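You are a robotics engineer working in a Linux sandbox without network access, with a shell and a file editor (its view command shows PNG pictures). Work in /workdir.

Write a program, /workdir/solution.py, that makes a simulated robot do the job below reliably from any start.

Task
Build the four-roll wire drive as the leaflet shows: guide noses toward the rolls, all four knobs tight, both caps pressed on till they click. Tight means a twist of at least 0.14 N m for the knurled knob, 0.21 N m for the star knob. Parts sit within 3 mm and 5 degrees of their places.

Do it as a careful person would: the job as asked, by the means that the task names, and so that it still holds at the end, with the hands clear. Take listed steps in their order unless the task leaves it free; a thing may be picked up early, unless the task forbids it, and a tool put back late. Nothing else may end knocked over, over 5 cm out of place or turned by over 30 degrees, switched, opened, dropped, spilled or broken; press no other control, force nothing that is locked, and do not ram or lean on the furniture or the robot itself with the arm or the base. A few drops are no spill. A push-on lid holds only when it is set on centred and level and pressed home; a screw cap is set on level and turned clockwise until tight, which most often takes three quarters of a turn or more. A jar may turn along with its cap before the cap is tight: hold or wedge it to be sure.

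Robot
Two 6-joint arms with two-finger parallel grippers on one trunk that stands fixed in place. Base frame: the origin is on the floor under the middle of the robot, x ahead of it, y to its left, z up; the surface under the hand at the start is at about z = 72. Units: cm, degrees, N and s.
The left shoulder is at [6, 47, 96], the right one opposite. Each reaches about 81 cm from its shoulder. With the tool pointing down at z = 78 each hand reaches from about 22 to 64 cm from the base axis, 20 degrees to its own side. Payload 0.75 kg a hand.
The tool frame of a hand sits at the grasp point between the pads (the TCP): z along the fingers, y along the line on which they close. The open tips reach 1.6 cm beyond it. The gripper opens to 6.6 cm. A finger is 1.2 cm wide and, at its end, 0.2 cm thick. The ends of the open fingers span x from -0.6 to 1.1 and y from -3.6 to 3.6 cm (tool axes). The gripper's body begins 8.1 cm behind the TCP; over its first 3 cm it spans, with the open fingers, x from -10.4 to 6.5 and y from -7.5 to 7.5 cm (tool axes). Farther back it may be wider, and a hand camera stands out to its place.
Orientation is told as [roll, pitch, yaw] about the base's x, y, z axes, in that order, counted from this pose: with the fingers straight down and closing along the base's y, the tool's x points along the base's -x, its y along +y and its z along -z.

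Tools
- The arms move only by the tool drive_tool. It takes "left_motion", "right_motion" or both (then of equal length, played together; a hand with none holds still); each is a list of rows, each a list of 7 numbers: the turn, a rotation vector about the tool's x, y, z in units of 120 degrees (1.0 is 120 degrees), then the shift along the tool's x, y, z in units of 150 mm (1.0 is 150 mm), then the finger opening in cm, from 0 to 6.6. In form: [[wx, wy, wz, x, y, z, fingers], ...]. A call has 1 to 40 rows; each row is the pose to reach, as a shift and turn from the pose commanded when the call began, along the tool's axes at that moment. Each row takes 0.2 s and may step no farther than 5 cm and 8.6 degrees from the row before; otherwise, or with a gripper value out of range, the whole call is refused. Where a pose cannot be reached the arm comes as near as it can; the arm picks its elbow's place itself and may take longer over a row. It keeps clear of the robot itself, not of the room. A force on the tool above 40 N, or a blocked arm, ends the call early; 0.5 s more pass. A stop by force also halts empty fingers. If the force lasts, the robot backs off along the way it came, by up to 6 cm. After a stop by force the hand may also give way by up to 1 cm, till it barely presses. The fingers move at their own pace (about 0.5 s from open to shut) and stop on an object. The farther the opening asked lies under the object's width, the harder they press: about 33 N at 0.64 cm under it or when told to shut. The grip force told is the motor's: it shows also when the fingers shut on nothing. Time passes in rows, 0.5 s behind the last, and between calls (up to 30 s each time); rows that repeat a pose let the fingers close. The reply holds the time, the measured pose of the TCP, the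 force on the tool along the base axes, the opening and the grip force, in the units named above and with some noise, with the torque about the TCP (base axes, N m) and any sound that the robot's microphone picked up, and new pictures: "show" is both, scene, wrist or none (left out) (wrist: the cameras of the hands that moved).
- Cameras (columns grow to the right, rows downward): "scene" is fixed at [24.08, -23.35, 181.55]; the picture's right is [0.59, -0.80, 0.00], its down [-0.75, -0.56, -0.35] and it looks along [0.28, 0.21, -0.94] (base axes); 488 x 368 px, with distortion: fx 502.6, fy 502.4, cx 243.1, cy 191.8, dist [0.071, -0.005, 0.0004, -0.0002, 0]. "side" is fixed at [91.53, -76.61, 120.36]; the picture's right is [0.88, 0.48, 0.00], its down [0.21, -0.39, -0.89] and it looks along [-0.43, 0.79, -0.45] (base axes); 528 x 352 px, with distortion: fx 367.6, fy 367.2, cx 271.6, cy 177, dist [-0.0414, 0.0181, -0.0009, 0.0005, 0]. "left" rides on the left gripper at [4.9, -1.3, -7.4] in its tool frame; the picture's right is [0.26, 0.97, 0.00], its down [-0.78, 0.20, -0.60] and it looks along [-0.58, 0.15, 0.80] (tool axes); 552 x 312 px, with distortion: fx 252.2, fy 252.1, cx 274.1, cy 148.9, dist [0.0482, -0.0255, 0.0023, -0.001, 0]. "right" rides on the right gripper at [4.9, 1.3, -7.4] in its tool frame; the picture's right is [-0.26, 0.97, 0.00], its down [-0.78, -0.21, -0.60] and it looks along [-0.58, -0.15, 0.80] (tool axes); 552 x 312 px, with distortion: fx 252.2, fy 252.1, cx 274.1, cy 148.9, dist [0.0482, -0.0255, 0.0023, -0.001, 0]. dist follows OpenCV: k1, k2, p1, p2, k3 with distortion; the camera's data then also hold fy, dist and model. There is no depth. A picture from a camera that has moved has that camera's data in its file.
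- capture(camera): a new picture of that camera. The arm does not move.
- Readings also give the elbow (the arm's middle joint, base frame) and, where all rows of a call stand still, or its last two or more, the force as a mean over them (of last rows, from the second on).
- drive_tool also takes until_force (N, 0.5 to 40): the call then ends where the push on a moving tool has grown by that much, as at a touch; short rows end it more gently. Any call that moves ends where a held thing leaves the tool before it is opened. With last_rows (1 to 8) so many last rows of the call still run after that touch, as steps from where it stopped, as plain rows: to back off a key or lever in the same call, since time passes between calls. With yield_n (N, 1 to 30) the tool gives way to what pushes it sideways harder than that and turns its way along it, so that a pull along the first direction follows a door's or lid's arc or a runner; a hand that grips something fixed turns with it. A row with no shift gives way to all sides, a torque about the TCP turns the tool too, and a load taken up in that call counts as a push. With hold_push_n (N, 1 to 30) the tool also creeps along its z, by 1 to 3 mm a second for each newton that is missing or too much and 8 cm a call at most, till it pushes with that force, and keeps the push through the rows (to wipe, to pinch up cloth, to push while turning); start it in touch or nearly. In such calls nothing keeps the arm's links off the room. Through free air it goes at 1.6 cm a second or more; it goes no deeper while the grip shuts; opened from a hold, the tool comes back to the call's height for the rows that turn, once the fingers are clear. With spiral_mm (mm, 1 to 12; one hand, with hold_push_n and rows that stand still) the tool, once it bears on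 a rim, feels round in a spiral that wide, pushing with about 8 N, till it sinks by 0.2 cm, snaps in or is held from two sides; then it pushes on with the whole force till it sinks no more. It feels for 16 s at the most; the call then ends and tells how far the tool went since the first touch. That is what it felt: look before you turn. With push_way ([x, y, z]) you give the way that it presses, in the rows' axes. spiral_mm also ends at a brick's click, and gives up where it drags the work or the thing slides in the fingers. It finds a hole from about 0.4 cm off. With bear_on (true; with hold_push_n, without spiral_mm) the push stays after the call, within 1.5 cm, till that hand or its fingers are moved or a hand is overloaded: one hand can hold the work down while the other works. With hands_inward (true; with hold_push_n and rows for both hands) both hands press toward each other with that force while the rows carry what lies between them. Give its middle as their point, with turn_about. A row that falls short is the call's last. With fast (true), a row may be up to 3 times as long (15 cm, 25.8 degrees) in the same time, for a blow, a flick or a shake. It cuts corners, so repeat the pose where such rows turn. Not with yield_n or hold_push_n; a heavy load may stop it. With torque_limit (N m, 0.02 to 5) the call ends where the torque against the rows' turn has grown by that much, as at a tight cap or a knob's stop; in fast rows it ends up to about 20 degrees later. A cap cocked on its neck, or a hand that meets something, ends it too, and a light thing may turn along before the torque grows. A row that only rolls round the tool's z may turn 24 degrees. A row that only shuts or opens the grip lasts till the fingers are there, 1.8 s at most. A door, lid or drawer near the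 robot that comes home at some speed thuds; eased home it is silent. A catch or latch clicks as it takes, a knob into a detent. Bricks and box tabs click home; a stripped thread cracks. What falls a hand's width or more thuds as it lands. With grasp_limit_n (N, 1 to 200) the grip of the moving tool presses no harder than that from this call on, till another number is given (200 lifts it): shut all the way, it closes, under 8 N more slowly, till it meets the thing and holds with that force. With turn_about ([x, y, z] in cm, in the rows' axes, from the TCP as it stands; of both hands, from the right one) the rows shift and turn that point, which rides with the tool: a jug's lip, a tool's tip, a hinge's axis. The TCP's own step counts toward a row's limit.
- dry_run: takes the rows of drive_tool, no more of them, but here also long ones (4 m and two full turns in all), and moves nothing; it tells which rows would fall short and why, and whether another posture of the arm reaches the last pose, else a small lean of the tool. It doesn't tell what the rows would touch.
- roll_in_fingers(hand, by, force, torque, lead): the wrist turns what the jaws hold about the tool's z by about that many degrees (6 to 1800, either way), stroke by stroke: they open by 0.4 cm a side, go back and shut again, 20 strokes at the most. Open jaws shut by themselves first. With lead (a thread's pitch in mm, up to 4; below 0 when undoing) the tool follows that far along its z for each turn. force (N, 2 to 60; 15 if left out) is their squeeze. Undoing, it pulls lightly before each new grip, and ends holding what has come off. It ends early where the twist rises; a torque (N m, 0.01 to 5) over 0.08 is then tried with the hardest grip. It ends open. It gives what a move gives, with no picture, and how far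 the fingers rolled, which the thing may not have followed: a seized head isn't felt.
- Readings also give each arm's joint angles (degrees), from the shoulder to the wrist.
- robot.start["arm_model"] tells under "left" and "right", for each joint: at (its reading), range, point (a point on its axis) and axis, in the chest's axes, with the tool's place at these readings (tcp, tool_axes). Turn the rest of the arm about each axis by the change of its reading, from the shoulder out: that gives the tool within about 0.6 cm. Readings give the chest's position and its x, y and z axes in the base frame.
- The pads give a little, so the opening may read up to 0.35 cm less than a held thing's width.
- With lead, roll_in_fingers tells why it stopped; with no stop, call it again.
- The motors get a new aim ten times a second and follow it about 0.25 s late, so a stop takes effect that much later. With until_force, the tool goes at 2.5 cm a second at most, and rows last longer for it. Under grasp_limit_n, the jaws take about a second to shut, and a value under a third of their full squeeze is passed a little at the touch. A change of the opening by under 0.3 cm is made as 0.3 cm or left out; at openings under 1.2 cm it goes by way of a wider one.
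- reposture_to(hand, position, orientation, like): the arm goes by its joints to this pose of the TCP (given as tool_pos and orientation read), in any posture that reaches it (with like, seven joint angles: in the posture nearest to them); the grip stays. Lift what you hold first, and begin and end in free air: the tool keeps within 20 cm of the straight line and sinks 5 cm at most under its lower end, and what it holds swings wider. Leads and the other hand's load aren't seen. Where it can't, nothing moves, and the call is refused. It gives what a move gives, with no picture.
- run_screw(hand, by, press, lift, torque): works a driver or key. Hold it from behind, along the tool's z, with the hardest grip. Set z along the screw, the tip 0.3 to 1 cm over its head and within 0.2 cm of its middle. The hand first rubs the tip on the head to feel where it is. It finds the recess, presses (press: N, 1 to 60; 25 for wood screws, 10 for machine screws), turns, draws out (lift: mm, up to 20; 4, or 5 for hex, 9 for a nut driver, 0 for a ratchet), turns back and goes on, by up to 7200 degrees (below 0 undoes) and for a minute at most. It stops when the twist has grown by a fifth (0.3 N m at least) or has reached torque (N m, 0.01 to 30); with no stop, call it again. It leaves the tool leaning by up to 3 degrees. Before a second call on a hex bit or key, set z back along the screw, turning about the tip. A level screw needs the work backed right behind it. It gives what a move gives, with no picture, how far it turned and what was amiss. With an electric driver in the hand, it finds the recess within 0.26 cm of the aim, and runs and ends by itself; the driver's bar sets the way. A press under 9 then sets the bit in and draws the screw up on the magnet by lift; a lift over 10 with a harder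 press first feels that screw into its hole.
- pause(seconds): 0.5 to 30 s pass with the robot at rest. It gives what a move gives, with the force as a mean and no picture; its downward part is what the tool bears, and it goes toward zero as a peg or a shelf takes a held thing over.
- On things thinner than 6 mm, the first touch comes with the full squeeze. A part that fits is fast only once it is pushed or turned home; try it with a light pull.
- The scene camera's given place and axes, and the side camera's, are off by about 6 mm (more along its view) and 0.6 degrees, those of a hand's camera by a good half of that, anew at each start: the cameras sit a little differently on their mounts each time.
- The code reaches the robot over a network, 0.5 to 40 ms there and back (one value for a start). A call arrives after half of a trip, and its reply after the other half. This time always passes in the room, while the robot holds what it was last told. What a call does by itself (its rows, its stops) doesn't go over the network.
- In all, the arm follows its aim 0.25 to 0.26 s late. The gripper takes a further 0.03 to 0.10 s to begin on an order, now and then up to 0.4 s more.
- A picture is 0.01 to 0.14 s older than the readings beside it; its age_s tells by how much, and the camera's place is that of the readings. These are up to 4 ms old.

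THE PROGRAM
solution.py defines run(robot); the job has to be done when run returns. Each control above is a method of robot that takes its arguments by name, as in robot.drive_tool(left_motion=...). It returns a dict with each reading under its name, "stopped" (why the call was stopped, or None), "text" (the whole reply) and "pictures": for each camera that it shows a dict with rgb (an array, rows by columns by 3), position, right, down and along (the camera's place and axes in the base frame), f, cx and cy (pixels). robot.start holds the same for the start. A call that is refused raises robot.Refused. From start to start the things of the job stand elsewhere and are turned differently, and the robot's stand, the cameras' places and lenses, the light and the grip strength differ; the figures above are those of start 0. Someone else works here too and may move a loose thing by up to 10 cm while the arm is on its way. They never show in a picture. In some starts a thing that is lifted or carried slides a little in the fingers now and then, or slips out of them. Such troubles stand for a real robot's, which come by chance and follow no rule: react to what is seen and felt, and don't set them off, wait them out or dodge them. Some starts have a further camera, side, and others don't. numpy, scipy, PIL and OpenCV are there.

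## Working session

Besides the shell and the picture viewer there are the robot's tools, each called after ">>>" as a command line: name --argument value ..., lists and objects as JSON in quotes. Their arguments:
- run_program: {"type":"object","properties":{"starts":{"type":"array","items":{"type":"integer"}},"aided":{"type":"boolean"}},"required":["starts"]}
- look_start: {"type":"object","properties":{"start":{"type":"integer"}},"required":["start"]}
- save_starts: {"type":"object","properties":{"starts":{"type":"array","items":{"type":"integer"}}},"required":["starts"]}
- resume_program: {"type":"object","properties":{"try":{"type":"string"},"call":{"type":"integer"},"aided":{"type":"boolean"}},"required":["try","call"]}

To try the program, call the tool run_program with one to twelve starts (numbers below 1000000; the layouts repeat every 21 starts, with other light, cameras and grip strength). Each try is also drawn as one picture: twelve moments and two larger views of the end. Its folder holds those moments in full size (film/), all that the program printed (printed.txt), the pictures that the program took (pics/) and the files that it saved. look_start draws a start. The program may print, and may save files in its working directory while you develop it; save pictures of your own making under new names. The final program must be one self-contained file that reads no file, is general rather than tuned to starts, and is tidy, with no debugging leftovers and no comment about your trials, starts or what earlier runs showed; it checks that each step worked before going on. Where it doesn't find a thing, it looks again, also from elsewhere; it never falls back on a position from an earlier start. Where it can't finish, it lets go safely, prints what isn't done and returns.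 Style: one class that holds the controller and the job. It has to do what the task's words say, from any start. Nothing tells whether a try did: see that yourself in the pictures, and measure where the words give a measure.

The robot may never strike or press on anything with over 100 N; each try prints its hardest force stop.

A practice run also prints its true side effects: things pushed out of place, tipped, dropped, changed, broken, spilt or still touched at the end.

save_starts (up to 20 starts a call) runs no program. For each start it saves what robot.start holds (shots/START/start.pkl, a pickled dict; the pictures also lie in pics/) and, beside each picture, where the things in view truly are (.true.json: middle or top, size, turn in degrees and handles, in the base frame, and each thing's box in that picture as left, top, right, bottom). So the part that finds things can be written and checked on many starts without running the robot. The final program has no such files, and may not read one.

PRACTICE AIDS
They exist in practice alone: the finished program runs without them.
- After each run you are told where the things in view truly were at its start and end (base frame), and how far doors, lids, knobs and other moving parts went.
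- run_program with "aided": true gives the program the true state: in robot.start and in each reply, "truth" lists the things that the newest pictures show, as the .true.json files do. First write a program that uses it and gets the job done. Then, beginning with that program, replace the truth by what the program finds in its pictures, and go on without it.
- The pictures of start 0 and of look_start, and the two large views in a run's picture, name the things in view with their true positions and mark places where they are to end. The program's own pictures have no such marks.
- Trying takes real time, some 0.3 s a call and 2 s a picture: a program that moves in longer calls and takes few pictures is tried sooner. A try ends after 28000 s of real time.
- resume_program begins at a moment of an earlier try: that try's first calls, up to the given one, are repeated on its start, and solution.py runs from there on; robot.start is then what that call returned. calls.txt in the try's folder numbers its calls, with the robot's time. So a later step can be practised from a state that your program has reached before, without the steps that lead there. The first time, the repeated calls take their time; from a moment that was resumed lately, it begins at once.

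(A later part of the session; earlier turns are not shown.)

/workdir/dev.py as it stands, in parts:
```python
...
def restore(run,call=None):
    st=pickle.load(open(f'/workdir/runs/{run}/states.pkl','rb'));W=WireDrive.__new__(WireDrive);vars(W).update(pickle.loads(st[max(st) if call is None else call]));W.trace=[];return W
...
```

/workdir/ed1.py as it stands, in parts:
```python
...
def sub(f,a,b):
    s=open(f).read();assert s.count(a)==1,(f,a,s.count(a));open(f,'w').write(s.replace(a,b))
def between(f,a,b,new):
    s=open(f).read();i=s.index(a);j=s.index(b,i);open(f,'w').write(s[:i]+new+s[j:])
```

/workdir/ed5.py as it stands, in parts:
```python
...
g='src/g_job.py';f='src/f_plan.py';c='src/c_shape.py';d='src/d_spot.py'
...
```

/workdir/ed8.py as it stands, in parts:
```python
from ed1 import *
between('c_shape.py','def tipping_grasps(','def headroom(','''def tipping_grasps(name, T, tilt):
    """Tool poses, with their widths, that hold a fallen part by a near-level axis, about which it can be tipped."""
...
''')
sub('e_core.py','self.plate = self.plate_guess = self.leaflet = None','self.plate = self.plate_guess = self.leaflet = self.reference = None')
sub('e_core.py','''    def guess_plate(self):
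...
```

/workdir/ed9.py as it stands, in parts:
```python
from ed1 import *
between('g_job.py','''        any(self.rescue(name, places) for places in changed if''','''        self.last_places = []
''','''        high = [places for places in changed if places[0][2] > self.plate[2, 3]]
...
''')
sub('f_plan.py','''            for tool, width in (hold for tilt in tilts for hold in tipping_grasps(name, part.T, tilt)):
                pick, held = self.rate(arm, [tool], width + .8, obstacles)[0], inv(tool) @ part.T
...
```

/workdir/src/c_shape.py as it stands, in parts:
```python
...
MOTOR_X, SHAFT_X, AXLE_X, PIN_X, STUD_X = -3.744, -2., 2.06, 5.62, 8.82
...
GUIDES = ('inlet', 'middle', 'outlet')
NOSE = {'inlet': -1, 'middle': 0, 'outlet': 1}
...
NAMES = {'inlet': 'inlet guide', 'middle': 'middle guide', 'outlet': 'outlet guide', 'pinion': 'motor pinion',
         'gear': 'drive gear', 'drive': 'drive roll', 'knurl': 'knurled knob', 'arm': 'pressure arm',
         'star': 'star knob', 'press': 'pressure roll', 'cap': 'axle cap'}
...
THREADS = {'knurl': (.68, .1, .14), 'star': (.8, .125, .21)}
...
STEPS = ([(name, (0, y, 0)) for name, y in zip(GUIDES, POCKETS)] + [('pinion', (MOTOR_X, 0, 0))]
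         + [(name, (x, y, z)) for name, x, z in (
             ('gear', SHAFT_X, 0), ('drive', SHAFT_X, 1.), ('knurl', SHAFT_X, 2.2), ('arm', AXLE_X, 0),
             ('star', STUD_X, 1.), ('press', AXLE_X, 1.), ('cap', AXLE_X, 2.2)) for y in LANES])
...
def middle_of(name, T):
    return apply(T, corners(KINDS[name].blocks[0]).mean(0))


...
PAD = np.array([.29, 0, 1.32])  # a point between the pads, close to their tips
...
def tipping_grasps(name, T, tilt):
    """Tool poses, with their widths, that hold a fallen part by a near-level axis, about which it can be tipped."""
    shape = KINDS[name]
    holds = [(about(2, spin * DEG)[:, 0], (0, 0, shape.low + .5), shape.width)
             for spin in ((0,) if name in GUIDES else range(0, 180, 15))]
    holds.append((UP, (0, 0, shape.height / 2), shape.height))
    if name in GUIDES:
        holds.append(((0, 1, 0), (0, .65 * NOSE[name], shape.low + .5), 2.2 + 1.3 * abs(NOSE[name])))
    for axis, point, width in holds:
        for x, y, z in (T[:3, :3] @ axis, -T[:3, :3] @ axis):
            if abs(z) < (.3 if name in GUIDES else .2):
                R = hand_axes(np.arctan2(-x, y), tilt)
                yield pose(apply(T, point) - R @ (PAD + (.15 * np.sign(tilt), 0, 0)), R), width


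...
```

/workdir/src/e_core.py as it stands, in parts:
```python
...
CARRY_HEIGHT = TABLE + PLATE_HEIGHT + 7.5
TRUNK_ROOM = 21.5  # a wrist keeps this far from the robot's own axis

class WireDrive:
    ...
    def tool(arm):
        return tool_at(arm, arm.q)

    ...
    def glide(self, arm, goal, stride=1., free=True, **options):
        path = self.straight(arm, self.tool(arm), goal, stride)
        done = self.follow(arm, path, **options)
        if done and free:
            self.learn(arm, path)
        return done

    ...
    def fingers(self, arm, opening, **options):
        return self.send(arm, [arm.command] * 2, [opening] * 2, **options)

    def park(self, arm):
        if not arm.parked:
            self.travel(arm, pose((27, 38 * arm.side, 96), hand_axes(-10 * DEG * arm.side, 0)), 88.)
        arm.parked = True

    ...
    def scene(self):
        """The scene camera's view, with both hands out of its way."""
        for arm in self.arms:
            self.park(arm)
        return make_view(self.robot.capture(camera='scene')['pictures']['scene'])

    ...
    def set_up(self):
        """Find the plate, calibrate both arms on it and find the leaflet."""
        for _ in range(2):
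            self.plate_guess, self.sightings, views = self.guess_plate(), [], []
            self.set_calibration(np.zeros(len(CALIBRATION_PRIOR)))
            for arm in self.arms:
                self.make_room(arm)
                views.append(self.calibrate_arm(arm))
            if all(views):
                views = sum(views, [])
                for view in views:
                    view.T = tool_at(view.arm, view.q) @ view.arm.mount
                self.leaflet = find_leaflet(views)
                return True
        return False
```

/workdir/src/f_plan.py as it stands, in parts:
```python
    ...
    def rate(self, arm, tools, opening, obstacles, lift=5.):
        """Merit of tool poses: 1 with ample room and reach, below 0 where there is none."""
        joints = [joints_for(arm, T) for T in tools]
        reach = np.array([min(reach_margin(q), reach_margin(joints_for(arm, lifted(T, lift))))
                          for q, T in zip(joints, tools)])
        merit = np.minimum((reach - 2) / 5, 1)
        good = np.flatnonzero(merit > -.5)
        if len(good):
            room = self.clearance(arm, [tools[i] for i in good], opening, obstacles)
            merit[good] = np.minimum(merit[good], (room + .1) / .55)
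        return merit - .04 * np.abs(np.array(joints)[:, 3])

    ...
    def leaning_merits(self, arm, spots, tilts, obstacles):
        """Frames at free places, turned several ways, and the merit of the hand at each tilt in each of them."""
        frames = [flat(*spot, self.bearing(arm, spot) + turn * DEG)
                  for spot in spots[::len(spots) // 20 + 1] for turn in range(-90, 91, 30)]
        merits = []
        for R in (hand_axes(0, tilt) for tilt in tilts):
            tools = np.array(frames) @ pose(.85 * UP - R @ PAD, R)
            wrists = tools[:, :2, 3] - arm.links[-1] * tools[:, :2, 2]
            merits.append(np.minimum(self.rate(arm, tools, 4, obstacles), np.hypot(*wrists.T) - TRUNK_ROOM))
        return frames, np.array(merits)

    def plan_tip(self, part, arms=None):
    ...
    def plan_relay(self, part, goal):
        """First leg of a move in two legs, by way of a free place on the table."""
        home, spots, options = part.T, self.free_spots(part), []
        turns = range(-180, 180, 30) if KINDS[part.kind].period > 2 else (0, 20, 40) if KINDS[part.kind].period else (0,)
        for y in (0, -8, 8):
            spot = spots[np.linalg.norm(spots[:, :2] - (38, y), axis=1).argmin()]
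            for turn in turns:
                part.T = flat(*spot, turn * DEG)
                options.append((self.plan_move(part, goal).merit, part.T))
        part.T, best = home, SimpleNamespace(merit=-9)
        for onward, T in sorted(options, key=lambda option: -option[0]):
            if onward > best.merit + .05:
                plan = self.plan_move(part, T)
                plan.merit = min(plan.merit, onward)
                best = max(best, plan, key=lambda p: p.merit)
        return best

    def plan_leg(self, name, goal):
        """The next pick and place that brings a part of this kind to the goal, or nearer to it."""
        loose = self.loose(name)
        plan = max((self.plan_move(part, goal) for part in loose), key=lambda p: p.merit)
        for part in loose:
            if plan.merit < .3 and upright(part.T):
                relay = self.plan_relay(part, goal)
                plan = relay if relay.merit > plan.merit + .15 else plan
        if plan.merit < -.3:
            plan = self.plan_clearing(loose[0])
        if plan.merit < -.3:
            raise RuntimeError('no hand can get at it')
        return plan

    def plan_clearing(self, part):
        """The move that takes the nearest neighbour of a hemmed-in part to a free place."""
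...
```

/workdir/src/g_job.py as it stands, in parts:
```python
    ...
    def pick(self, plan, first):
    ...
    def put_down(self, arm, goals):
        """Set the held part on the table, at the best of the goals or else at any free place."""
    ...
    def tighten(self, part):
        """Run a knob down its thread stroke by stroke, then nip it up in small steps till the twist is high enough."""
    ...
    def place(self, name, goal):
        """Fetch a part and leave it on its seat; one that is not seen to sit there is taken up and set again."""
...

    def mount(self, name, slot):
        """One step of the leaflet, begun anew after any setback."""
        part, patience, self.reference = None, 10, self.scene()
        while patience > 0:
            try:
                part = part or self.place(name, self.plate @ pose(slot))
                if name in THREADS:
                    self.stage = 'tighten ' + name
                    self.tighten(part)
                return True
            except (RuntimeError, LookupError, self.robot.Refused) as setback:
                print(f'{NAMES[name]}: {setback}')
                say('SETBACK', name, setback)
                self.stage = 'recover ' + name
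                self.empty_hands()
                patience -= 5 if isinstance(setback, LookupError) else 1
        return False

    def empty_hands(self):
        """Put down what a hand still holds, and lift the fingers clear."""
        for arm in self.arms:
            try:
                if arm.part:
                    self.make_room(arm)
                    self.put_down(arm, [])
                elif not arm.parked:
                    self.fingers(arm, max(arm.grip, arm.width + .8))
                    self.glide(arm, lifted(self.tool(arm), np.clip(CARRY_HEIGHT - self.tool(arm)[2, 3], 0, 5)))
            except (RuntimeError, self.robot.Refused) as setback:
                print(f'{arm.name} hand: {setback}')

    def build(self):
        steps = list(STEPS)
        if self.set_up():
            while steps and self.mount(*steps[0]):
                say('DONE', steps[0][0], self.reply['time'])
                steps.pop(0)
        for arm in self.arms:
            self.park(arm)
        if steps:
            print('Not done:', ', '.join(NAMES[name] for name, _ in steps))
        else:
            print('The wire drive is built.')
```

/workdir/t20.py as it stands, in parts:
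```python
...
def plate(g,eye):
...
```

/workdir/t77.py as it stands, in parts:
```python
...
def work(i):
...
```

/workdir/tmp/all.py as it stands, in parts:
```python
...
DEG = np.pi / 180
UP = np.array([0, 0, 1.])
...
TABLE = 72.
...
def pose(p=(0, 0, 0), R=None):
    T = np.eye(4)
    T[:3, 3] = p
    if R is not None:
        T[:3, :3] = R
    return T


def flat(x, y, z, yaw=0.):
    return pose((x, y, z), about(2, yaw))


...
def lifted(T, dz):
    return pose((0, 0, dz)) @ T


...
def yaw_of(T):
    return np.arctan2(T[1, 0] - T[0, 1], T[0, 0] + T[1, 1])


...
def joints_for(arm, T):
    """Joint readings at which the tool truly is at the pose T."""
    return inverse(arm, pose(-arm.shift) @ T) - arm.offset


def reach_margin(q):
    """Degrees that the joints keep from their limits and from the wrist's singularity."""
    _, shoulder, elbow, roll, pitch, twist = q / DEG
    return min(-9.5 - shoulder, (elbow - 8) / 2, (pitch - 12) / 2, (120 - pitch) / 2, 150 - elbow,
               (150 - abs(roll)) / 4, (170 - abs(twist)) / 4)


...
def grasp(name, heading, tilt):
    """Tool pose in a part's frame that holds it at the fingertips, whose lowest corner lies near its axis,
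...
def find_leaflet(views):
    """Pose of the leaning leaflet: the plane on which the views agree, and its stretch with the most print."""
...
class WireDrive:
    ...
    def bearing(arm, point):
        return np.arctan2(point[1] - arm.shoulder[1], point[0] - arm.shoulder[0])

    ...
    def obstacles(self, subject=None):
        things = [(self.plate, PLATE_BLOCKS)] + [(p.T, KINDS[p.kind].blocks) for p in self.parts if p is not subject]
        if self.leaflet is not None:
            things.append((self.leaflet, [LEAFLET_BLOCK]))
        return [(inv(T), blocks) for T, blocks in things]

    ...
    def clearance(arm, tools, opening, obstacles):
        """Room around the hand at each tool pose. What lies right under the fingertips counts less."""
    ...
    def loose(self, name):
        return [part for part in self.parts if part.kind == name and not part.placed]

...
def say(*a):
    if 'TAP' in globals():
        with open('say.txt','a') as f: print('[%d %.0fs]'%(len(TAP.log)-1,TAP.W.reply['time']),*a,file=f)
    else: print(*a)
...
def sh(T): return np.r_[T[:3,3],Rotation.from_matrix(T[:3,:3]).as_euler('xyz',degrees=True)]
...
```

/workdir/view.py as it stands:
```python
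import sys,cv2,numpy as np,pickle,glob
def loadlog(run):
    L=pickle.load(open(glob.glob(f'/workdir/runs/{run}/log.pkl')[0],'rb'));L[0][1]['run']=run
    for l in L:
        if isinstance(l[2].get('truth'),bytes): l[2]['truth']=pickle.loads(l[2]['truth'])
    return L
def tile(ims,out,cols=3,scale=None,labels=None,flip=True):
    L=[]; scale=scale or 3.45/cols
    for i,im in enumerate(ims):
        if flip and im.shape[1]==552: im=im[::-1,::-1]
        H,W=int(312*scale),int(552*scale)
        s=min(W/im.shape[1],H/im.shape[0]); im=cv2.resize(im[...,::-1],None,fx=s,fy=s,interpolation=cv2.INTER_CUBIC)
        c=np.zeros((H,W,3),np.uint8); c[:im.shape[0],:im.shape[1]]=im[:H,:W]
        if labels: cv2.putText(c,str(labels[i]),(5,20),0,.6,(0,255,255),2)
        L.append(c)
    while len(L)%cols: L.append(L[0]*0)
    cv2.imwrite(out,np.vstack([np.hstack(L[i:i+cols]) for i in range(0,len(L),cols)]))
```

```bash
cd /workdir && cat src/d_spot.py; cat ed1.py; cat chk.py; cat lint.py; cat dev.py
```

```text
# ---------------------------------------------------------------- colours and silhouettes
# A tone is a colour relative to the table around it: redness, blueness and brightness, as logarithms.

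TONES = {'inlet': (-.04, .1, .35), 'middle': (-.59, -.28, -.5), 'outlet': (.17, -.62, -.75),
         'pinion': (.23, -.74, -.55), 'gear': (-.04, .14, -.75), 'drive': (1., -.01, -.48), 'knurl': (.11, -1.02, -.15),
         'arm': (-.6, .6, -.35), 'star': (-.01, .07, -.8), 'press': (-.05, .11, .25), 'cap': (.44, -.38, -.2)}
TONE_SPREAD = np.array([.12, .22, .3])
FAMILIES = (('inlet', 'press'), ('gear', 'star'), ('outlet', 'pinion', 'knurl', 'cap'), ('middle',), ('drive',), ('arm',))


def paint(view, hulls):
    """Mask of the pixels that convex bodies cover; each is given by its corner points."""
    mask = np.zeros(view.rgb.shape[:2], np.uint8)
    for hull in hulls:
        if ((hull - view.T[:3, 3]) @ view.T[:3, 2]).min() > .3:
            cv2.fillConvexPoly(mask, cv2.convexHull((project(view, hull) * 8).astype(np.int32)), 1, shift=3)
    return mask > 0


def silhouette(view, blocks, T):
    return paint(view, [apply(T, corners(block)) for block in blocks])


def grown(mask, pixels):
    return cv2.dilate(np.uint8(mask), cv2.getStructuringElement(cv2.MORPH_ELLIPSE, (2 * pixels + 1,) * 2)) > 0


def on_level(view, pixels, z):
    way, eye = rays(view, pixels), view.T[:3, 3]
    return eye + way * ((z - eye[2]) / np.minimum(way[:, 2], -.01))[:, None]


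def read_tones(view):
    """Give a view the tone of each pixel, the open pixels over the table, and those that are not table."""
    image = np.log(cv2.GaussianBlur(view.rgb, (0, 0), .8) + 6)
    tone = np.dstack([image[..., 0] - image[..., 1], image[..., 2] - image[..., 1], image.mean(2)])
    small, size = tone[::4, ::4], tuple(map(int, view.size))
    X = on_level(view, np.stack(np.meshgrid(*[np.arange(0, n, 4) for n in size]), -1), TABLE)
    x, y = X[:, :2].T.reshape(2, *small.shape[:2])
    covered = hidden(X, view.T[:3, 3], view.blockers).reshape(x.shape) | (x < 20) | (x > 84) | (np.abs(y) > 62)
    view.open = view.free & ~grown(cv2.resize(np.float32(covered), size) > .5, 3)
    bare = view.open[::4, ::4] & (x > 26) & (x < 72) & (np.abs(y) < 50)
    table = np.median(small[bare] if bare.any() else small.reshape(-1, 3), 0)
    for sigma, slack in ((12, (.06, .1, .5)), (5, (.03, .05, .15))):
        w = np.float32(bare & (np.abs(small - table) < slack).all(2))[..., None]
        table = (cv2.GaussianBlur(small * w, (0, 0), sigma) + .01 * table) / (cv2.GaussianBlur(w, (0, 0), sigma)[..., None] + .01)
    view.tone = tone - cv2.resize(np.float32(table), size)
    red, blue, bright = view.tone.transpose(2, 0, 1)
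    view.thing = view.open & ((blue > .055) | (blue < -.3) | (np.abs(red) > .2) | ((bright < -.55) & (blue > -.02)))


def patches(view):
    """Patches of one family of colours: the family, the middle pixel and the area in square centimetres."""
    misfit = [np.min([np.linalg.norm((view.tone - TONES[name]) / TONE_SPREAD, axis=2) for name in family], 0)
              for family in FAMILIES]
    nearest = np.argmin(misfit, 0)
    for i, family in enumerate(FAMILIES):
        mask = cv2.morphologyEx(np.uint8(view.thing & (nearest == i)), cv2.MORPH_OPEN, np.ones((4, 4), np.uint8))
        _, _, stats, middles = cv2.connectedComponentsWithStats(mask)
        for pixels, middle in zip(stats[1:, 4], middles[1:]):
            way = on_level(view, middle, TABLE + 1)[0] - view.T[:3, 3]
            yield family, middle, pixels * (way @ view.T[:3, 2]) ** 3 / np.linalg.norm(way) / view.focal.prod()


def likeness(view, name, T):
    """How well a part at a pose explains the picture (0 to 1), and the share of it that is in open view."""
    body = silhouette(view, KINDS[name].blocks, T)
    seen, ring = body & view.open, grown(body, 5) & ~grown(body, 1) & view.open
    if seen.sum() < 20 or not ring.any():
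        return 0., 0.
    misfit = np.linalg.norm((view.tone[seen] - TONES[name]) / TONE_SPREAD, axis=1)
    colour = np.exp(-np.percentile(misfit, 25) ** 2 / 8)
    whole = in_frame(view, hull_of(name, T)).mean()
    return colour * view.thing[seen].mean() ** 2 * (1 - view.thing[ring].mean()) ** 2, whole * seen.sum() / body.sum()


def nose_sign(view, T, end):
    """From -1 to 1: whether a ridge stands out from the table where a guide's nose at this end would be."""
    eye = view.T[:3, 3]
    across = np.cross((0, 1, 0), apply(inv(T), eye) - (0, 0, 1.6))
    X = apply(T, np.array([[(0, end * y, 1.6) + side * across / np.linalg.norm(across)
                            for y in np.linspace(1.5, 2.25, 6)] for side in (-.58, 0, .58)]))
    pixels, body = project(view, X), np.uint8(grown(silhouette(view, [GUIDE_BLOCK], T), 1))
    covered = hidden(X.reshape(-1, 3), eye, view.blockers).reshape(3, -1) | (sample(body, pixels, cv2.INTER_NEAREST) > 0)
    clear = (in_frame(view, X) & ~covered).all(0)
    left, middle, right = np.log(sample(cv2.GaussianBlur(view.rgb, (0, 0), .8), pixels).clip(0) + 8)
    ridge = np.sqrt(((middle - left) * (middle - right)).sum(1).clip(0))[clear]
    return np.clip((np.median(ridge) - .42) / .2, -1, 1) * min(len(ridge), 3) / 3 if len(ridge) else 0.


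def hole_sign(view, name, T):
    """From -1 to 1: whether the hole that a guide or cap at this pose would show is there."""
    holes = ([(np.array((0, end * 1.1, 1.6)), (0, end, 0), .3) for end in (-1, 1) if end != NOSE[name]]
             if name in GUIDES else [(np.zeros(3), -UP, .65)] * (name == 'cap'))
    way, grey = apply(inv(T), view.T[:3, 3]), np.log(cv2.GaussianBlur(view.rgb.mean(2), (0, 0), .6) + 8)
    for place, normal, radius in holes:
        facing = (way - place) @ normal / np.linalg.norm(way - place)
        ring = radius * circle(1, 12) @ [(1, 0, 0), np.cross(normal, (1, 0, 0))]
        X = apply(T, place + np.multiply.outer((0, .3, 1), ring))
        if facing > .2 and in_frame(view, X).all() and not hidden(X[2], view.T[:3, 3], view.blockers).any():
            shades = sample(grey, project(view, X))
            depth = np.percentile(shades[2], 25) - shades[:2].min()
            return np.clip((depth - .12) / .12, -1, 1) * min((facing - .2) / .3, 1)
    return 0.


def fit_resting(views, name, T, give, reaches, prior=None):
    """Fit a part that lies still: its place, its turn and, within `give`, its height."""
    errors = np.kron(np.eye(2), T[:3, :3].T) * spread((1, 1, give), (.4, .4, 8))
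    fit = fit_pose(views, part_model(name, T[2, 3] < TABLE + PLATE_HEIGHT - 1), T, errors, reaches, prior)
    fit.T = at_rest(name, fit.T)
    return fit


def laid_down(view, name, T):
    """A part's pose, moved along the line of sight till it rests on the table."""
    T = at_rest(name, T)
    return pose(on_level(view, project(view, T[:3, 3]), grounded(name, T)[2, 3])[0], T[:3, :3])


def weigh_pose(view, name, T):
    """Fit of a fallen part near a guessed pose, with a score from its edges, its colour, its hole and its nose."""
    start = (search_pose(view, part_model(name), [T], 34) + [T])[0]
    fit = fit_resting([view], name, laid_down(view, name, start), .3, (5, 3, 2))
    fit.like = likeness(view, name, fit.T)[0]
    fit.score = fit.share + .8 * fit.like + .25 * hole_sign(view, name, fit.T)
    fit.score += .12 * nose_sign(view, fit.T, NOSE[name]) if NOSE.get(name) else 0
    return fit


def spot_parts(view, kinds, fallen):
    """The parts of these kinds, fallen or only upright, on the table in a view with tones: score, kind and pose."""
    found = []
    for family, middle, area in patches(view):
        options = []
        for name in (name for name in family if name in kinds):
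            place = on_level(view, middle, TABLE + middle_of(name, np.eye(4))[2])[0]
            guesses, way = list(rest_poses(name, place, fallen)), place - view.T[:3, 3]
            full = silhouette(view, KINDS[name].blocks, guesses[0]).sum() * (way @ view.T[:3, 2]) ** 3 / np.linalg.norm(way)
            if not .25 < area * view.focal.prod() / (full + 1) < 1.7 + fallen:
                continue
            starts = [laid_down(view, name, T)
                      for T in search_pose(view, part_model(name), guesses, 14 if name == 'arm' else 7)[:3 + 5 * fallen]]
            for T in starts + [turned(name, T, np.pi) for T in starts if KINDS[name].period > 4]:
                fit = fit_resting([view], name, T, .05, (4, 2))
                like, seen = likeness(view, name, fit.T)
                options.append((like * seen * fit.share, name, grounded(name, fit.T)))
        if options:
            found.append(max(options, key=lambda option: option[0]))
    return found


def any_poses(name, place):
    """Poses of a part with its middle at a place, turned every way in which it may have come to lie."""
    if KINDS[name].period < 2:
        turns = [about(2, yaw) @ about(0, tip * DEG) @ about(2, spin * DEG)
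                 for tip in range(0, 181 if name in ('cap', 'star') else 91, 15)
                 for yaw in np.linspace(0, 2 * np.pi, int(24 * np.sin(tip * DEG)) + 1, endpoint=False)
                 for spin in ((0, 20, 40) if name == 'star' else (0,))]
    else:
        turns = [about(2, yaw * DEG) @ R for R in rests(name) for yaw in range(0, 360, 12)]
    return [pose(place - middle_of(name, pose(R=R)), R) for R in turns]


def search_space(views, name, place, span, obstacles):
    """The poses of a part in the free space around a place that lay most of its edges on those of all views."""
    X, reach, ranked = place + (np.indices((31,) * 3).reshape(3, -1).T / 15 - 1) * span, int(20 * span), []
    room = np.min([distance(apply(frame, X), blocks[0]) for frame, blocks in obstacles] + [X[:, 2] - TABLE], 0)
    X = X[room >= min(room.max(), .35)]
    shifts = [np.round(project(view, X) - project(view, place)).clip(-reach, reach).astype(int).T + reach
              for view in views]
    for T in any_poses(name, place):
        total = sum(shift_scores(view, visible_edges(view, part_model(name, False), T), T, reach)[y, x]
                    for view, (x, y) in zip(views, shifts))
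        ranked.append((total.max(), pose(X[total.argmax()] - place) @ T))
    return [T for _, T in sorted(ranked, key=lambda entry: -entry[0])[:8]]


def fit_stray(views, name, places, obstacles):
    """Fit a part that lies in any way near one of the places, on or against other things."""
    starts = []
    for place in places:
        starts += search_space(views, name, place, 2.5, obstacles)
        starts += search_space(views, name, middle_of(name, starts[-8]), 1.2, obstacles)
    fits = [fit_pose(views, part_model(name, False), T, spread(.5, 12), (6, 4, 3, 2)) for T in starts]
    fit = max(fits, key=lambda fit: fit.overall + .1 * np.mean([hole_sign(view, name, fit.T) for view in views]))
    fit.T = unspun(name, fit.T)
    return fit


def changes(before, after):
    """The middle pixels of the patches in which two pictures of a fixed camera differ, the strongest first."""
    a, b = (np.log(cv2.GaussianBlur(view.rgb, (0, 0), 1) + 8) for view in (before, after))
    change = cv2.GaussianBlur(np.linalg.norm(b - a - np.median(b - a, (0, 1)), axis=2), (0, 0), 2)
    while change.max() > .25:
        labels = cv2.connectedComponents(np.uint8(change > .4 * change.max()))[1]
        patch = labels == labels.flat[change.argmax()]
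        yield np.argwhere(patch).mean(0)[::-1]
        change[grown(patch, 5)] = 0


def find_leaflet(views):
    """Pose of the leaning leaflet: the plane on which the views agree, and its stretch with the most print."""
    details = [np.tanh(8 * (cv2.GaussianBlur(grey, (0, 0), 1.5) - cv2.GaussianBlur(grey, (0, 0), 4)))
               for view in views for grey in [np.log(view.rgb.mean(2) + 8)]]
    y, z = np.meshgrid(np.arange(-50, 50, .5), np.arange(2, 18, .5))

    def agreement(x, yaw):
        T = flat(x, 0, TABLE, yaw * DEG) @ pose(R=about(1, LEAFLET_LEAN))
        X = apply(T, np.dstack([0 * y, y, z]))
        seen = np.array([in_frame(v, X) * sample(np.float32(v.free), project(v, X), cv2.INTER_NEAREST) for v in views])
        g, n = seen * [sample(d, project(v, X), cv2.INTER_LINEAR) for d, v in zip(details, views)], seen.sum(0)
        columns = ((g.sum(0) ** 2 - (g * g).sum(0)) / np.maximum(n * (n - 1), 6)).mean(0)
        stretches = np.convolve(columns, np.ones(85) / 85, 'same')
        return stretches.max(), x, yaw, T @ pose((0, y[0, stretches.argmax()], 0))

    best = max(agreement(x, yaw) for x in range(64, 82) for yaw in range(-15, 16, 5))
    best = max(agreement(best[1] + x, best[2] + yaw) for x in (-.5, 0, .5) for yaw in (-3, -1.5, 0, 1.5, 3))
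    say('leaflet', best[:3], best[3][:2, 3])
    return best[3] if best[0] > .06 else None
import re
def sub(f,a,b):
    s=open(f).read();assert s.count(a)==1,(f,a,s.count(a));open(f,'w').write(s.replace(a,b))
def between(f,a,b,new):
    s=open(f).read();i=s.index(a);j=s.index(b,i);open(f,'w').write(s[:i]+new+s[j:])
import sys,glob,os
from dev import *
# chk.py run-prefix : end state against the goal, from the logged truth
for d in sorted(glob.glob(f'runs/{sys.argv[1]}_*'),key=lambda s:int(s.split('start')[1])):
    run=os.path.basename(d);L=loadlog(run);tr=[e[2]['truth'] for e in L if e[2].get('truth')][-1];y0=5.5 if restore(run).plate[1,3]>0 else -4.5;bad=[]
    for t in tr:
        k=KIND[t['name']];T=truepose(t);e=min((np.array(s)+(54,y0,77.46)-T[:3,3] for n,s in STEPS if n==k),key=np.linalg.norm);a=wrap(yaw_of(T),KINDS[k].period)/DEG if KINDS[k].period>2 else 0
        if (np.abs(e).max()>.2 or abs(a)>3 or t['tilt']>2) and T[2,3]>75: bad.append(f"{k} {e} yaw {a:.0f} tilt {t['tilt']}")
        elif T[2,3]<75: bad.append(k[:3]+('' if t['tilt']<3 else ' tilt %d'%t['tilt']))
    print(run,len(tr),'; '.join(bad))
import ast,sys,builtins,symtable
s=open(sys.argv[1] if len(sys.argv)>1 else 'solution.py').read();t=symtable.symtable(s,'s','exec');G={x.get_name() for x in t.get_symbols() if x.is_assigned() or x.is_imported() or x.is_namespace()}|set(dir(builtins))
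def walk(t):
    for x in t.get_symbols():
        if x.is_global() and x.is_referenced() and x.get_name() not in G: print('undefined',x.get_name(),'in',t.get_name())
    for c in t.get_children(): walk(c)
walk(t)
A=ast.parse(s);C=[n for n in A.body if isinstance(n,ast.ClassDef) and n.name=='WireDrive'][0];M={n.name:n for n in C.body if isinstance(n,ast.FunctionDef)}
st={n.attr for n in ast.walk(C) if isinstance(n,ast.Attribute) and isinstance(n.ctx,ast.Store)}
for n in ast.walk(C):
    if isinstance(n,ast.Attribute) and isinstance(n.value,ast.Name) and n.value.id=='self' and n.attr not in M and n.attr not in st: print('no attr',n.attr,n.lineno)
    if isinstance(n,ast.Call) and isinstance(n.func,ast.Attribute) and getattr(n.func.value,'id','')=='self' and n.func.attr in M:
        f=M[n.func.attr];k=len(f.args.args)-(not f.decorator_list);lo=k-len(f.args.defaults)
        if not any(isinstance(a,ast.Starred) for a in n.args) and not lo<=len(n.args)+len([w for w in n.keywords if w.arg in [a.arg for a in f.args.args]])<=k: print('args',n.func.attr,n.lineno)
used={n.id for n in ast.walk(A) if isinstance(n,ast.Name) and isinstance(n.ctx,ast.Load)}|{n.attr for n in ast.walk(A) if isinstance(n,ast.Attribute)}
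print('unused',[x for x in list(M)+[x.get_name() for x in t.get_symbols() if x.is_assigned() or x.is_imported()] if x not in used])
import glob
open('/workdir/tmp/all.py','w').write(''.join(open(f).read() for f in sorted(glob.glob('/workdir/src/[a-x]_*.py'))))
exec(compile(open('/workdir/tmp/all.py').read(),'/workdir/tmp/all.py','exec'))
from view import *
def restore(run,call=None):
    st=pickle.load(open(f'/workdir/runs/{run}/states.pkl','rb'));W=WireDrive.__new__(WireDrive);vars(W).update(pickle.loads(st[max(st) if call is None else call]));W.trace=[];return W
def getview(W,L,i,name=None):
    o=L[i][2];name=name or [k for k in o['pictures'] if k in('left','right')][0];a=getattr(W,name)
    j=i
    while name+'_width' not in L[j][2]: j-=1
    if 'rgb' not in o['pictures'][name]: o=dict(o,pictures={name:dict(o['pictures'][name],rgb=cv2.imread(f'/workdir/runs/{L[0][1]["run"]}/my/{i:03d}_{name}.png')[...,::-1])})
    a.width=L[j][2][name+'_width'];a.part=None;return W.look(a,o['pictures'][name])
def draw(v,items,s=3,crop=None):
    im=cv2.resize(v.rgb.astype(np.uint8),None,fx=s,fy=s,interpolation=cv2.INTER_CUBIC)
    for model,T,col in items:
        E=visible_edges(v,model,T)
        if not len(E): continue
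        u,t,n=edge_pixels(v,E,T)
        for a,b in zip(u,t):
            a=(a+.5)*s-.5;cv2.line(im,tuple(((a-b*2)*16).astype(int).tolist()),tuple(((a+b*2)*16).astype(int).tolist()),col,1,cv2.LINE_AA,4)
    if crop is not None:
        c=(project(v,crop[0])*s).astype(int);r=crop[1];im=np.pad(im,((r,r),(r,r),(0,0)));c=np.clip(c,0,v.size*s).astype(int);im=im[c[1]:c[1]+2*r,c[0]:c[0]+2*r]
    return np.ascontiguousarray(im[::-1,::-1])
def grid(ims,cols,out='/workdir/tmp/a.png',labels=None):
    ims=[im.copy() for im in ims]
    for i,im in enumerate(ims):
        if labels: cv2.putText(im,str(labels[i]),(5,20),0,.6,(255,255,0),2)
    while len(ims)%cols: ims.append(ims[0]*0)
    cv2.imwrite(out,np.vstack([np.hstack(ims[i:i+cols]) for i in range(0,len(ims),cols)])[...,::-1])
def at_call(run,L,i):
    """state as it was right after the picture call i, before evaluation as far as logged"""
    st=pickle.load(open(f'/workdir/runs/{run}/states.pkl','rb'));W=WireDrive.__new__(WireDrive);vars(W).update(pickle.loads(st[max(k for k in st if k<i)]));W.reply={}
    for a in W.arms:
        j=i
        while a.name+'_width' not in L[j][2]: j-=1
        a.q=inverse(a,read_pose(L[j][2],a.name));a.width=L[j][2][a.name+'_width']
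        if a.part: a.part.T=W.tool(a)@a.held
    return W
def pic(L,i):
    o=L[i][2];name=[k for k in o['pictures'] if k in('left','right')][0];p=o['pictures'][name]
    return name,p if 'rgb' in p else dict(p,rgb=cv2.imread(f'/workdir/runs/{L[0][1]["run"]}/my/{i:03d}_{name}.png')[...,::-1])
def views_at(W,L,calls): return [W.look(getattr(W,n),p) for n,p in (pic(L,i) for i in calls)]
```

```bash
cd /workdir && ls runs | tail -14 && grep -n "no hand" -B12 runs/029_start49/say.txt | head -60; cat > t97.py <<'E'
from dev import *
import dev
dev.say=lambda *a:None
import pickle
L=loadlog('029_start49');print(L[0][2]['arm_model']['left']['range'])
W=restore('029_start49')
print([(p.kind,p.T[:3,3],p.placed) for p in W.parts])
E
python t97.py
```

```text
028_start8
028_start9
029_start40
029_start41
029_start42
029_start43
029_start44
029_start45
029_start46
029_start47
029_start48
029_start49
029_start50
029_start51
164-[169 473s]   h 0 [ 0.02  0.02  2.23 -0.24 -0.12 -0.23] 0.03 [-1.5, 1.7, 2.0] 0.2
165-[170 474s]   h 0 [ 0.04  0.02  1.67 -0.18  0.04  0.02] 0.05 [-1.2, 0.7, 1.9] 0.1
166-[171 475s]   h 0 [ 0.02 -0.00  1.05 -0.30 -0.04  0.02] 0.02 [1.2, -2.1, 1.1] -0.7
167-[172 477s]   h 0 [ 0.02  0.00  0.69 -0.41 -0.19 -0.10] 0.02 [1.3, -1.0, 0.9] -0.9
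168-[173 478s]   h 0 [ 0.04 -0.02  0.26 -0.42 -0.18 -0.13] 0.04 [0.7, -1.1, 1.4] -0.4
169-[174 479s]   h 0 [ 0.02 -0.02  0.02 -0.43 -0.25 -0.19] 0.03 [-4.4, 1.6, 4.4] 2.6
170-[174 479s] seated 0 [ 0.02 -0.02  0.02 -0.43 -0.25 -0.19] [('motor p', [50.2, -4.5, 78.0], 28.0, 0), ('inlet w', [54.0, 2.8, 78.8], -90.0, 0), ('drive g', [52.0, -0.9, 78.0], -88.0, 1)]
171-[176 481s] release 6.879999999999999 [ 0.05 -0.03  0.26]
172-[178 482s] plate right 0.85 156 [ 0.05 -0.04 -0.07 -0.04  0.09  0.02]
173-[179 482s] plate left 0.89 109 [-0.04  0.00  0.06 -0.07  0.01  0.04]
174-[179 482s] confirm False 0.81 60 [ 0.01 -0.00 -0.01  0.00  0.00 -5.93] [('motor p', [50.2, -4.5, 78.0], 28.0, 0), ('inlet w', [54.0, 2.8, 78.8], -90.0, 0), ('drive g', [52.0, -0.9, 78.0], -88.0, 0)]
175-[179 482s] DONE gear
176:[182 494s] SETBACK gear no hand can get at it
177:[182 494s] SETBACK gear no hand can get at it
178:[182 494s] SETBACK gear no hand can get at it
179:[182 494s] SETBACK gear no hand can get at it
180:[182 494s] SETBACK gear no hand can get at it
181:[182 494s] SETBACK gear no hand can get at it
182:[182 494s] SETBACK gear no hand can get at it
183:[182 494s] SETBACK gear no hand can get at it
184:[182 494s] SETBACK gear no hand can get at it
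185:[182 494s] SETBACK gear no hand can get at it
[[-175.0, 175.0], [-104.0, 70.0], [0.0, 0.0], [2.0, 178.0], [-175.0, 175.0], [-105.0, 126.0], [-175.0, 175.0]]
[('cap', array([ 57.55, -27.92,  72.00]), False), ('arm', array([ 52.62, -18.59,  72.00]), False), ('press', array([ 50.56, -29.08,  72.00]), False), ('knurl', array([53.48, 35.02, 72.00]), False), ('arm', array([35.35, -7.63, 72.00]), False), ('gear', array([51.71, -0.39, 77.42]), True), ('inlet', array([53.67,  4.03, 77.42]), True), ('press', array([ 37.08, -25.78,  72.00]), False), ('cap', array([ 63.77, -33.64,  72.00]), False), ('knurl', array([63.68, 22.66, 72.00]), False), ('drive', array([40.63, 17.84, 72.00]), False), ('pinion', array([49.99, -4.01, 77.42]), True), ('star', array([ 62.92, -24.11,  72.00]), False), ('middle', array([53.74, -3.97, 77.42]), True), ('outlet', array([ 53.80, -11.97,  77.42]), True), ('drive', array([55.32, 22.97, 72.00]), False), ('star', array([ 50.99, -39.37,  72.00]), False), ('gear', array([69.27, 11.30, 72.16]), False)]
```

```bash
cd /workdir && cat > t97.py <<'E'
from dev import *
import dev,time
dev.say=lambda *a:None
W=restore('029_start49');g=W.loose('gear')[0];print(W.leaflet[:3,3],yaw_of(W.leaflet)/DEG)
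obs=W.obstacles(g)
for arm in W.arms:
  for tilt in range(0,61,6):
    best=None
    for h in range(-90,91,10):
        T=flat(*g.T[:3,3])@grasp('gear',W.bearing(arm,g.T[:3,3])+h*DEG,tilt*DEG)[0]
        q=joints_for(arm,T);r=reach_margin(q);r2=reach_margin(joints_for(arm,lifted(T,5)));c=W.clearance(arm,[T],5.1,obs)[0]
        m=min((min(r,r2)-2)/5,(c+.1)/.55)
        if best is None or m>best[0]: best=(m,h,r,r2,c,q/DEG)
    print(arm.name,tilt,np.array(best[:5]),best[5])
E
python t97.py
```

```text
[72.75  9.50 72.00] -1.5
left 0 [ -2.53   0.00 -10.66  -6.74  -1.41] [-28.67   1.16   0.52  -3.76  86.53  -1.61]
left 6 [ -2.54 -90.00 -10.69  -6.76   0.28] [-27.19   1.19   0.52  -9.76  86.67  90.02]
left 12 [ -2.58 -90.00 -10.91  -6.98  -0.12] [-25.50   1.41   0.52 -15.74  87.01  91.85]
left 18 [ -2.66 -90.00 -11.30  -7.38  -0.70] [-23.85   1.80   0.52 -21.69  87.52  93.63]
left 24 [ -2.77 -90.00 -11.87  -7.96  -1.31] [-22.24   2.37   0.52 -27.59  88.22  95.34]
left 30 [ -2.92  90.00 -12.60  -8.70  -0.77] [ -36.63    3.10    0.52   25.94   88.95 -100.23]
left 36 [ -3.10  90.00 -13.49  -9.61  -1.18] [ -38.07    3.99    0.52   31.72   89.94 -101.77]
left 42 [-1.32  0.00 -4.60  1.88  0.76] [-28.64  -4.90  23.27  -3.97  27.84  -1.44]
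left 48 [-0.60  0.00 -1.00  3.02  0.76] [-28.64  -8.50  33.96  -4.18  14.75  -1.23]
left 54 [ -0.53 -10.00  -0.66   0.31   0.57] [-25.65  -9.22  39.17 -60.80  10.68  62.47]
left 60 [ -0.70 -10.00  -0.92  -1.17  -0.48] [ -25.35   -9.48   43.91 -110.44   10.15  112.13]
right 0 [ -2.59   0.00 -10.93  -7.60  -0.37] [43.16  1.43  0.11 -2.64 87.96 -0.61]
right 6 [ -2.59 -90.00 -10.96  -7.62   0.76] [44.41  1.46  0.11 -8.64 88.08 90.77]
right 12 [ -2.63 -90.00 -11.14  -7.81   0.76] [ 45.84   1.64   0.11 -14.62  88.36  92.32]
right 18 [ -2.69 -90.00 -11.47  -8.15   0.76] [ 47.25   1.97   0.11 -20.59  88.80  93.83]
right 24 [ -2.79 -90.00 -11.96  -8.64   0.76] [ 48.62   2.46   0.11 -26.52  89.38  95.29]
right 30 [ -2.92 -90.00 -12.58  -9.27   0.76] [ 49.91   3.08   0.11 -32.40  90.11  96.68]
right 36 [ -3.07 -90.00 -13.34 -10.04   0.76] [ 51.14   3.84   0.11 -38.24  90.98  97.98]
right 42 [ -3.24 -90.00 -14.22 -10.93   0.76] [ 52.28   4.72   0.11 -44.03  91.97  99.19]
right 48 [ -3.44 -90.00 -15.21 -11.94   0.76] [ 53.31   5.71   0.11 -49.77  93.06 100.27]
right 54 [ -3.66 -90.00 -16.30 -13.05   0.16] [ 54.26   6.80   0.11 -55.45  94.29 101.26]
right 60 [ -3.89 -90.00 -17.46 -14.24  -0.76] [ 55.09   7.96   0.11 -61.09  95.60 102.11]
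```

```bash
cd /workdir && grep -h "STOPPED" runs/02[3-9]*/say.txt | sed 's/^\[[0-9]* [0-9]*s\] //' | cut -c1-150 | sed 's/[0-9.]\+/N/g' | sort | uniq -c | sort -rn | head -20; cat > t98.py <<'E'
from dev import *
import glob,os
rows=[]
for d in sorted(glob.glob('runs/0*_start*')):
    run=os.path.basename(d)
    try: L=loadlog(run)
    except Exception: continue
    for i,e in enumerate(L):
        o=e[2]
        for n in('left','right'):
            j=o.get(n+'_joint angles')
            if j is not None: rows.append((j[1] if 0 else 0,run,i,n,j,'out of reach' in o.get('text','')))
    del L
print([ (r[1],r[2],r[3],r[4]) for r in rows if r[5]][:20])
A=np.array([r[4] for r in rows]);print(A.min(0),A.max(0))
E
timeout 550 python t98.py
```

```text
     41 STOPPED stopped in row N (right hand): the torque grew by the amount asked; the commanded pose is now the measured one []
     15 STOPPED stopped in row N (right hand): the held thing left the tool; the commanded pose is now the measured one []
     15 STOPPED stopped in row N (right hand): the force on the tool changed by as much as was asked; the commanded pose now lies on the row's line, as far al
     10 STOPPED stopped in row N (left hand): the force on the tool changed by as much as was asked; the commanded pose now lies on the row's line, as far alo
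      7 STOPPED stopped in row N (right hand): it sank and bears again, or is held from two sides; the commanded pose is now the measured one []
      7 STOPPED None ["left hand out of reach, approached as far as the arm can: row N (row N: the arm would meet the robot's body; short by N cm and N 
      6 STOPPED stopped in row N (left hand): the held thing left the tool; the commanded pose is now the measured one []
      4 STOPPED stopped in row N (left hand): the torque grew by the amount asked; the commanded pose is now the measured one []
      3 STOPPED None ["right hand out of reach, approached as far as the arm can: row N (row N: the arm would meet the robot's body; short by N cm and N d
      3 STOPPED None ["left hand out of reach, approached as far as the arm can: row N (row N: the arm would meet the robot's body; short by N cm and N de
      2 STOPPED stopped in row N (left hand): it sank and bears again, or is held from two sides; the commanded pose is now the measured one []
      2 STOPPED None ['left hand out of reach, approached as far as the arm can: row N (row N: joint N at its end (N is at the shoulder); short by N cm and 
      2 STOPPED None ["right hand out of reach, approached as far as the arm can: row N (row N: the arm would meet the robot's body; short by N cm and N
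[('005_start0', 120, 'left', [45.7, 36.8, 0.0, 94.4, 37.5, 4.3, -39.4]), ('005_start0', 120, 'right', [36.3, -4.1, 0.0, 110.3, 0.1, 75.0, 15.7]), ('005_start0', 133, 'left', [33.5, 67.3, 0.0, 12.4, 13.9, 87.9, -42.9]), ('005_start0', 133, 'right', [36.2, -4.3, 0.0, 110.4, 0.1, 75.0, 15.7]), ('005_start0', 134, 'left', [34.3, 65.9, 0.0, 15.6, 10.4, 90.7, -42.3]), ('005_start0', 134, 'right', [36.2, -4.3, 0.0, 110.4, 0.1, 75.0, 15.7]), ('005_start12', 120, 'left', [45.8, 36.7, 0.0, 94.7, 37.7, 4.4, -39.2]), ('005_start12', 120, 'right', [36.3, -4.2, 0.0, 110.3, -0.2, 75.0, 15.5]), ('005_start12', 133, 'left', [33.3, 66.3, 0.0, 16.2, 14.0, 86.1, -43.3]), ('005_start12', 133, 'right', [36.2, -4.4, 0.0, 110.5, -0.1, 75.1, 15.6]), ('005_start12', 134, 'left', [34.2, 66.8, 0.0, 13.3, 10.5, 92.0, -42.2]), ('005_start12', 134, 'right', [36.2, -4.4, 0.0, 110.5, -0.1, 75.1, 15.6]), ('010_start1', 26, 'left', [34.2, 70.3, 0.0, 25.7, 27.3, 73.0, -67.5]), ('010_start1', 26, 'right', [26.0, -22.7, 0.0, 132.1, -2.7, 70.1, 14.7]), ('010_start1', 27, 'left', [34.2, 69.9, 0.0, 26.5, 27.3, 72.4, -67.9]), ('010_start1', 27, 'right', [25.9, -22.7, 0.0, 132.1, -2.7, 70.1, 14.7]), ('010_start1', 28, 'left', [34.3, 69.9, 0.0, 26.3, 26.9, 72.6, -67.8]), ('010_start1', 28, 'right', [25.9, -22.7, 0.0, 132.1, -2.6, 70.1, 14.7]), ('010_start1', 29, 'left', [34.4, 69.9, 0.0, 26.2, 26.1, 72.8, -66.6]), ('010_start1', 29, 'right', [25.9, -22.7, 0.0, 132.1, -2.6, 70.1, 14.6])]
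[ -13.00  -23.90    0.00   12.40 -137.50    3.60 -175.30] [ 81.20  72.00   0.00 146.50 138.90 113.20 174.90]
```

```bash
cd /workdir && cat > ed90.py <<'E'
from ed1 import *
sub('f_plan.py','''        merit = np.minimum((reach - 2) / 5, 1)
        good = np.flatnonzero(merit > -.5)
''','''        wrists = np.array([T[:2, 3] - arm.links[-1] * T[:2, 2] for T in tools])
        merit = np.minimum((reach - 2) / 5, (np.hypot(*wrists.T) - TRUNK_ROOM) / 1.5).clip(None, 1)
        good = np.flatnonzero(merit > -.95)
''')
sub('f_plan.py','''        merits = []
        for R in (hand_axes(0, tilt) for tilt in tilts):
            tools = np.array(frames) @ pose(.85 * UP - R @ PAD, R)
            wrists = tools[:, :2, 3] - arm.links[-1] * tools[:, :2, 2]
            merits.append(np.minimum(self.rate(arm, tools, 4, obstacles), np.hypot(*wrists.T) - TRUNK_ROOM))
        return frames, np.array(merits)
''','''        holds = [pose(.85 * UP - R @ PAD, R) for R in (hand_axes(0, tilt) for tilt in tilts)]
        return frames, np.array([self.rate(arm, np.array(frames) @ hold, 4, obstacles) for hold in holds])
''')
sub('e_core.py','TRUNK_ROOM = 21.5','TRUNK_ROOM = 20.8')
sub('f_plan.py','''        if plan.merit < -.3:
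            plan = self.plan_clearing(loose[0])
        if plan.merit < -.3:
            raise RuntimeError('no hand can get at it')
''','''        if plan.merit < -.3:
            plan = max([plan] + [self.plan_clearing(part) for part in loose], key=lambda p: p.merit)
        if plan.merit < -.95:
            self.parts = [part for part in self.parts if part.placed]
            raise LookupError('no hand can get at it')
''')
sub('f_plan.py','''        for y in (0, -8, 8):
            spot = spots[np.linalg.norm(spots[:, :2] - (38, y), axis=1).argmin()]
''','''        for place in ((38, 0), (38, -8), (38, 8), (45, np.copysign(20, home[1, 3]))):
            spot = spots[np.linalg.norm(spots[:, :2] - place, axis=1).argmin()]
''')
sub('c_shape.py','''    if name in GUIDES:
        holds.append(((0, 1, 0), (0, .65 * NOSE[name], shape.low + .5), 2.2 + 1.3 * abs(NOSE[name])))
''','''    if name in GUIDES:
        holds.append(((0, 1, 0), (0, .65 * NOSE[name], shape.low + .5), 2.2 + 1.3 * abs(NOSE[name])))
    elif name == 'arm':
        holds.append((UP, middle_of(name, np.eye(4)), 1.))
''')
between('g_job.py','    def mount(self, name, slot):','\0' if 0 else '    def build(self):','''    def mount(self, name, slot):
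        """One step of the leaflet, begun anew after any setback."""
        part, patience, self.reference = None, 12, self.scene()
        while patience > 0:
            try:
                self.empty_hands()
                part = part or self.place(name, self.plate @ pose(slot))
                if name in THREADS:
                    self.stage = 'tighten ' + name
                    self.tighten(part)
                return True
            except (RuntimeError, LookupError, ValueError, self.robot.Refused) as setback:
                print(f'{NAMES[name]}: {setback}')
                say('SETBACK', name, setback)
                self.stage = 'recover ' + name
                patience -= 4 if isinstance(setback, LookupError) else 1
        return False

    def empty_hands(self):
        """Put down what a hand still holds, and lift the fingers clear."""
        for arm in self.arms:
            if arm.part:
                self.put_down(arm, [])
            elif not arm.parked:
                self.fingers(arm, max(arm.grip, arm.width + .8))
                self.glide(arm, lifted(self.tool(arm), np.clip(CARRY_HEIGHT - self.tool(arm)[2, 3], 0, 5)))

    def withdraw(self):
        """Leave both hands empty and clear of the work."""
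        for _ in range(3):
            try:
                self.empty_hands()
                for arm in self.arms:
                    self.park(arm)
                return
            except (RuntimeError, ValueError, self.robot.Refused) as setback:
                print(f'Withdrawing: {setback}')

''')
s=open('g_job.py').read();i=s.index('    def build(self):')
open('g_job.py','w').write(s[:i]+'''    def build(self):
        """The whole job. Whatever ends it, the hands let go and what is not done is told."""
        steps = list(STEPS)
        try:
            self.set_up()
            while steps and self.mount(*steps[0]):
                say('DONE', steps[0][0], self.reply['time'])
                steps.pop(0)
        except Exception as trouble:
            print(f'Giving up: {trouble!r}')
            say(__import__('traceback').format_exc())
        self.withdraw()
        print('Not done: ' + ', '.join(NAMES[name] for name, _ in steps) if steps else 'The wire drive is built.')
''')
sub('e_core.py','''                self.leaflet = find_leaflet(views)
                return True
        return False''','''                self.leaflet = find_leaflet(views)
                return
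        raise LookupError('the plate is not to be seen')''')
E
cd src && PYTHONPATH=.. python ../ed90.py && cd .. && python mk.py full.py && python lint.py && cat > t97.py <<'E'
from dev import *
import dev,time
dev.say=lambda *a:None
W=restore('029_start49');g=W.loose('gear')[0]
goal=W.plate@pose((SHAFT_X,-3.6,0))
t=time.time();p=W.plan_leg('gear',goal);print(time.time()-t,p.merit,p.part.kind,p.arm.name,sh(p.pick),p.goal[:3,3],p.goal is goal, np.arccos(-p.pick[2,2])/DEG)
for pos in [(70,10.7),(70,0),(70,-10),(68,20),(68,-30),(66,40),(28,0),(26,10),(24,-20),(60,50),(68,5)]:
  g.T=flat(*pos,TABLE)
  try:
    keep=list(W.parts);t=time.time();p=W.plan_leg('gear',goal);print(pos,'%.1fs'%(time.time()-t),'%.2f'%p.merit,p.part.kind,p.arm.name,p.goal[:3,3],p.goal is goal, np.arccos(-p.pick[2,2])/DEG)
  except LookupError as e: print(pos,e);W.parts=keep
E
python t97.py; sed -n 1,202p src/b_vis.py | grep -n "def " 
```

```text
undefined TAP in say
unused ['__init__', 'truepose', 'run']
1.1134388446807861 -0.6981604079040371 gear left [ 68.74  11.74  73.93 180.00  54.00 140.00] [51.77 -7.59 77.42] True 54.0
(70, 10.7) no hand can get at it
(70, 0) no hand can get at it
(70, -10) no hand can get at it
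(68, 20) 1.1s 0.83 gear left [37.00  8.00 72.00] False 36.0
(68, -30) 0.1s 1.03 gear right [51.77 -7.59 77.42] True 24.000000000000004
(66, 40) 0.9s 1.10 gear left [37.00  0.00 72.00] False 11.999999999999986
(28, 0) 0.1s 1.10 gear right [51.77 -7.59 77.42] True 11.999999999999986
(26, 10) 0.1s 1.10 gear right [51.77 -7.59 77.42] True 11.999999999999986
(24, -20) 0.1s 1.09 gear right [51.77 -7.59 77.42] True 11.999999999999986
(60, 50) 0.8s 1.10 gear left [37.00  0.00 72.00] False 11.999999999999986
(68, 5) no hand can get at it
6:def make_view(picture, T=None):
18:def project(view, X):
28:def rays(view, pixels):
35:def sample(image, pixels, how=cv2.INTER_CUBIC):
40:def in_frame(view, X, margin=3):
46:def hidden(X, eye, solids):
56:def circle(r, n=16, x=0., y=0., start=0.):
61:def rectangle(a, b, x=0., y=0.):
65:def prism(outline, z0, z1, shrink=.03):
72:def line(a, b, n, dark=(0, 0, 0)):
78:def arc(r, z, n, middle=0., half=np.pi, x=0., y=0., out=0, up=0):
84:def flanks(r, z0, z1, n, eye, x=0., y=0., out=0):
92:def visible_edges(view, model, T):
100:def edge_pixels(view, E, T):
107:def match_edges(view, E, T, reach):
125:def fit_pose(views, model, T, sigma, reaches=(4, 3, 2), prior=None):
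151:def edge_field(view):
163:def shift_scores(view, E, T, reach):
174:def peak(image):
178:def search_pose(view, model, guesses, reach):
190:def best_fit(fits):
194:def condense(fit, errors):
201:def spread(shift, turn):
```

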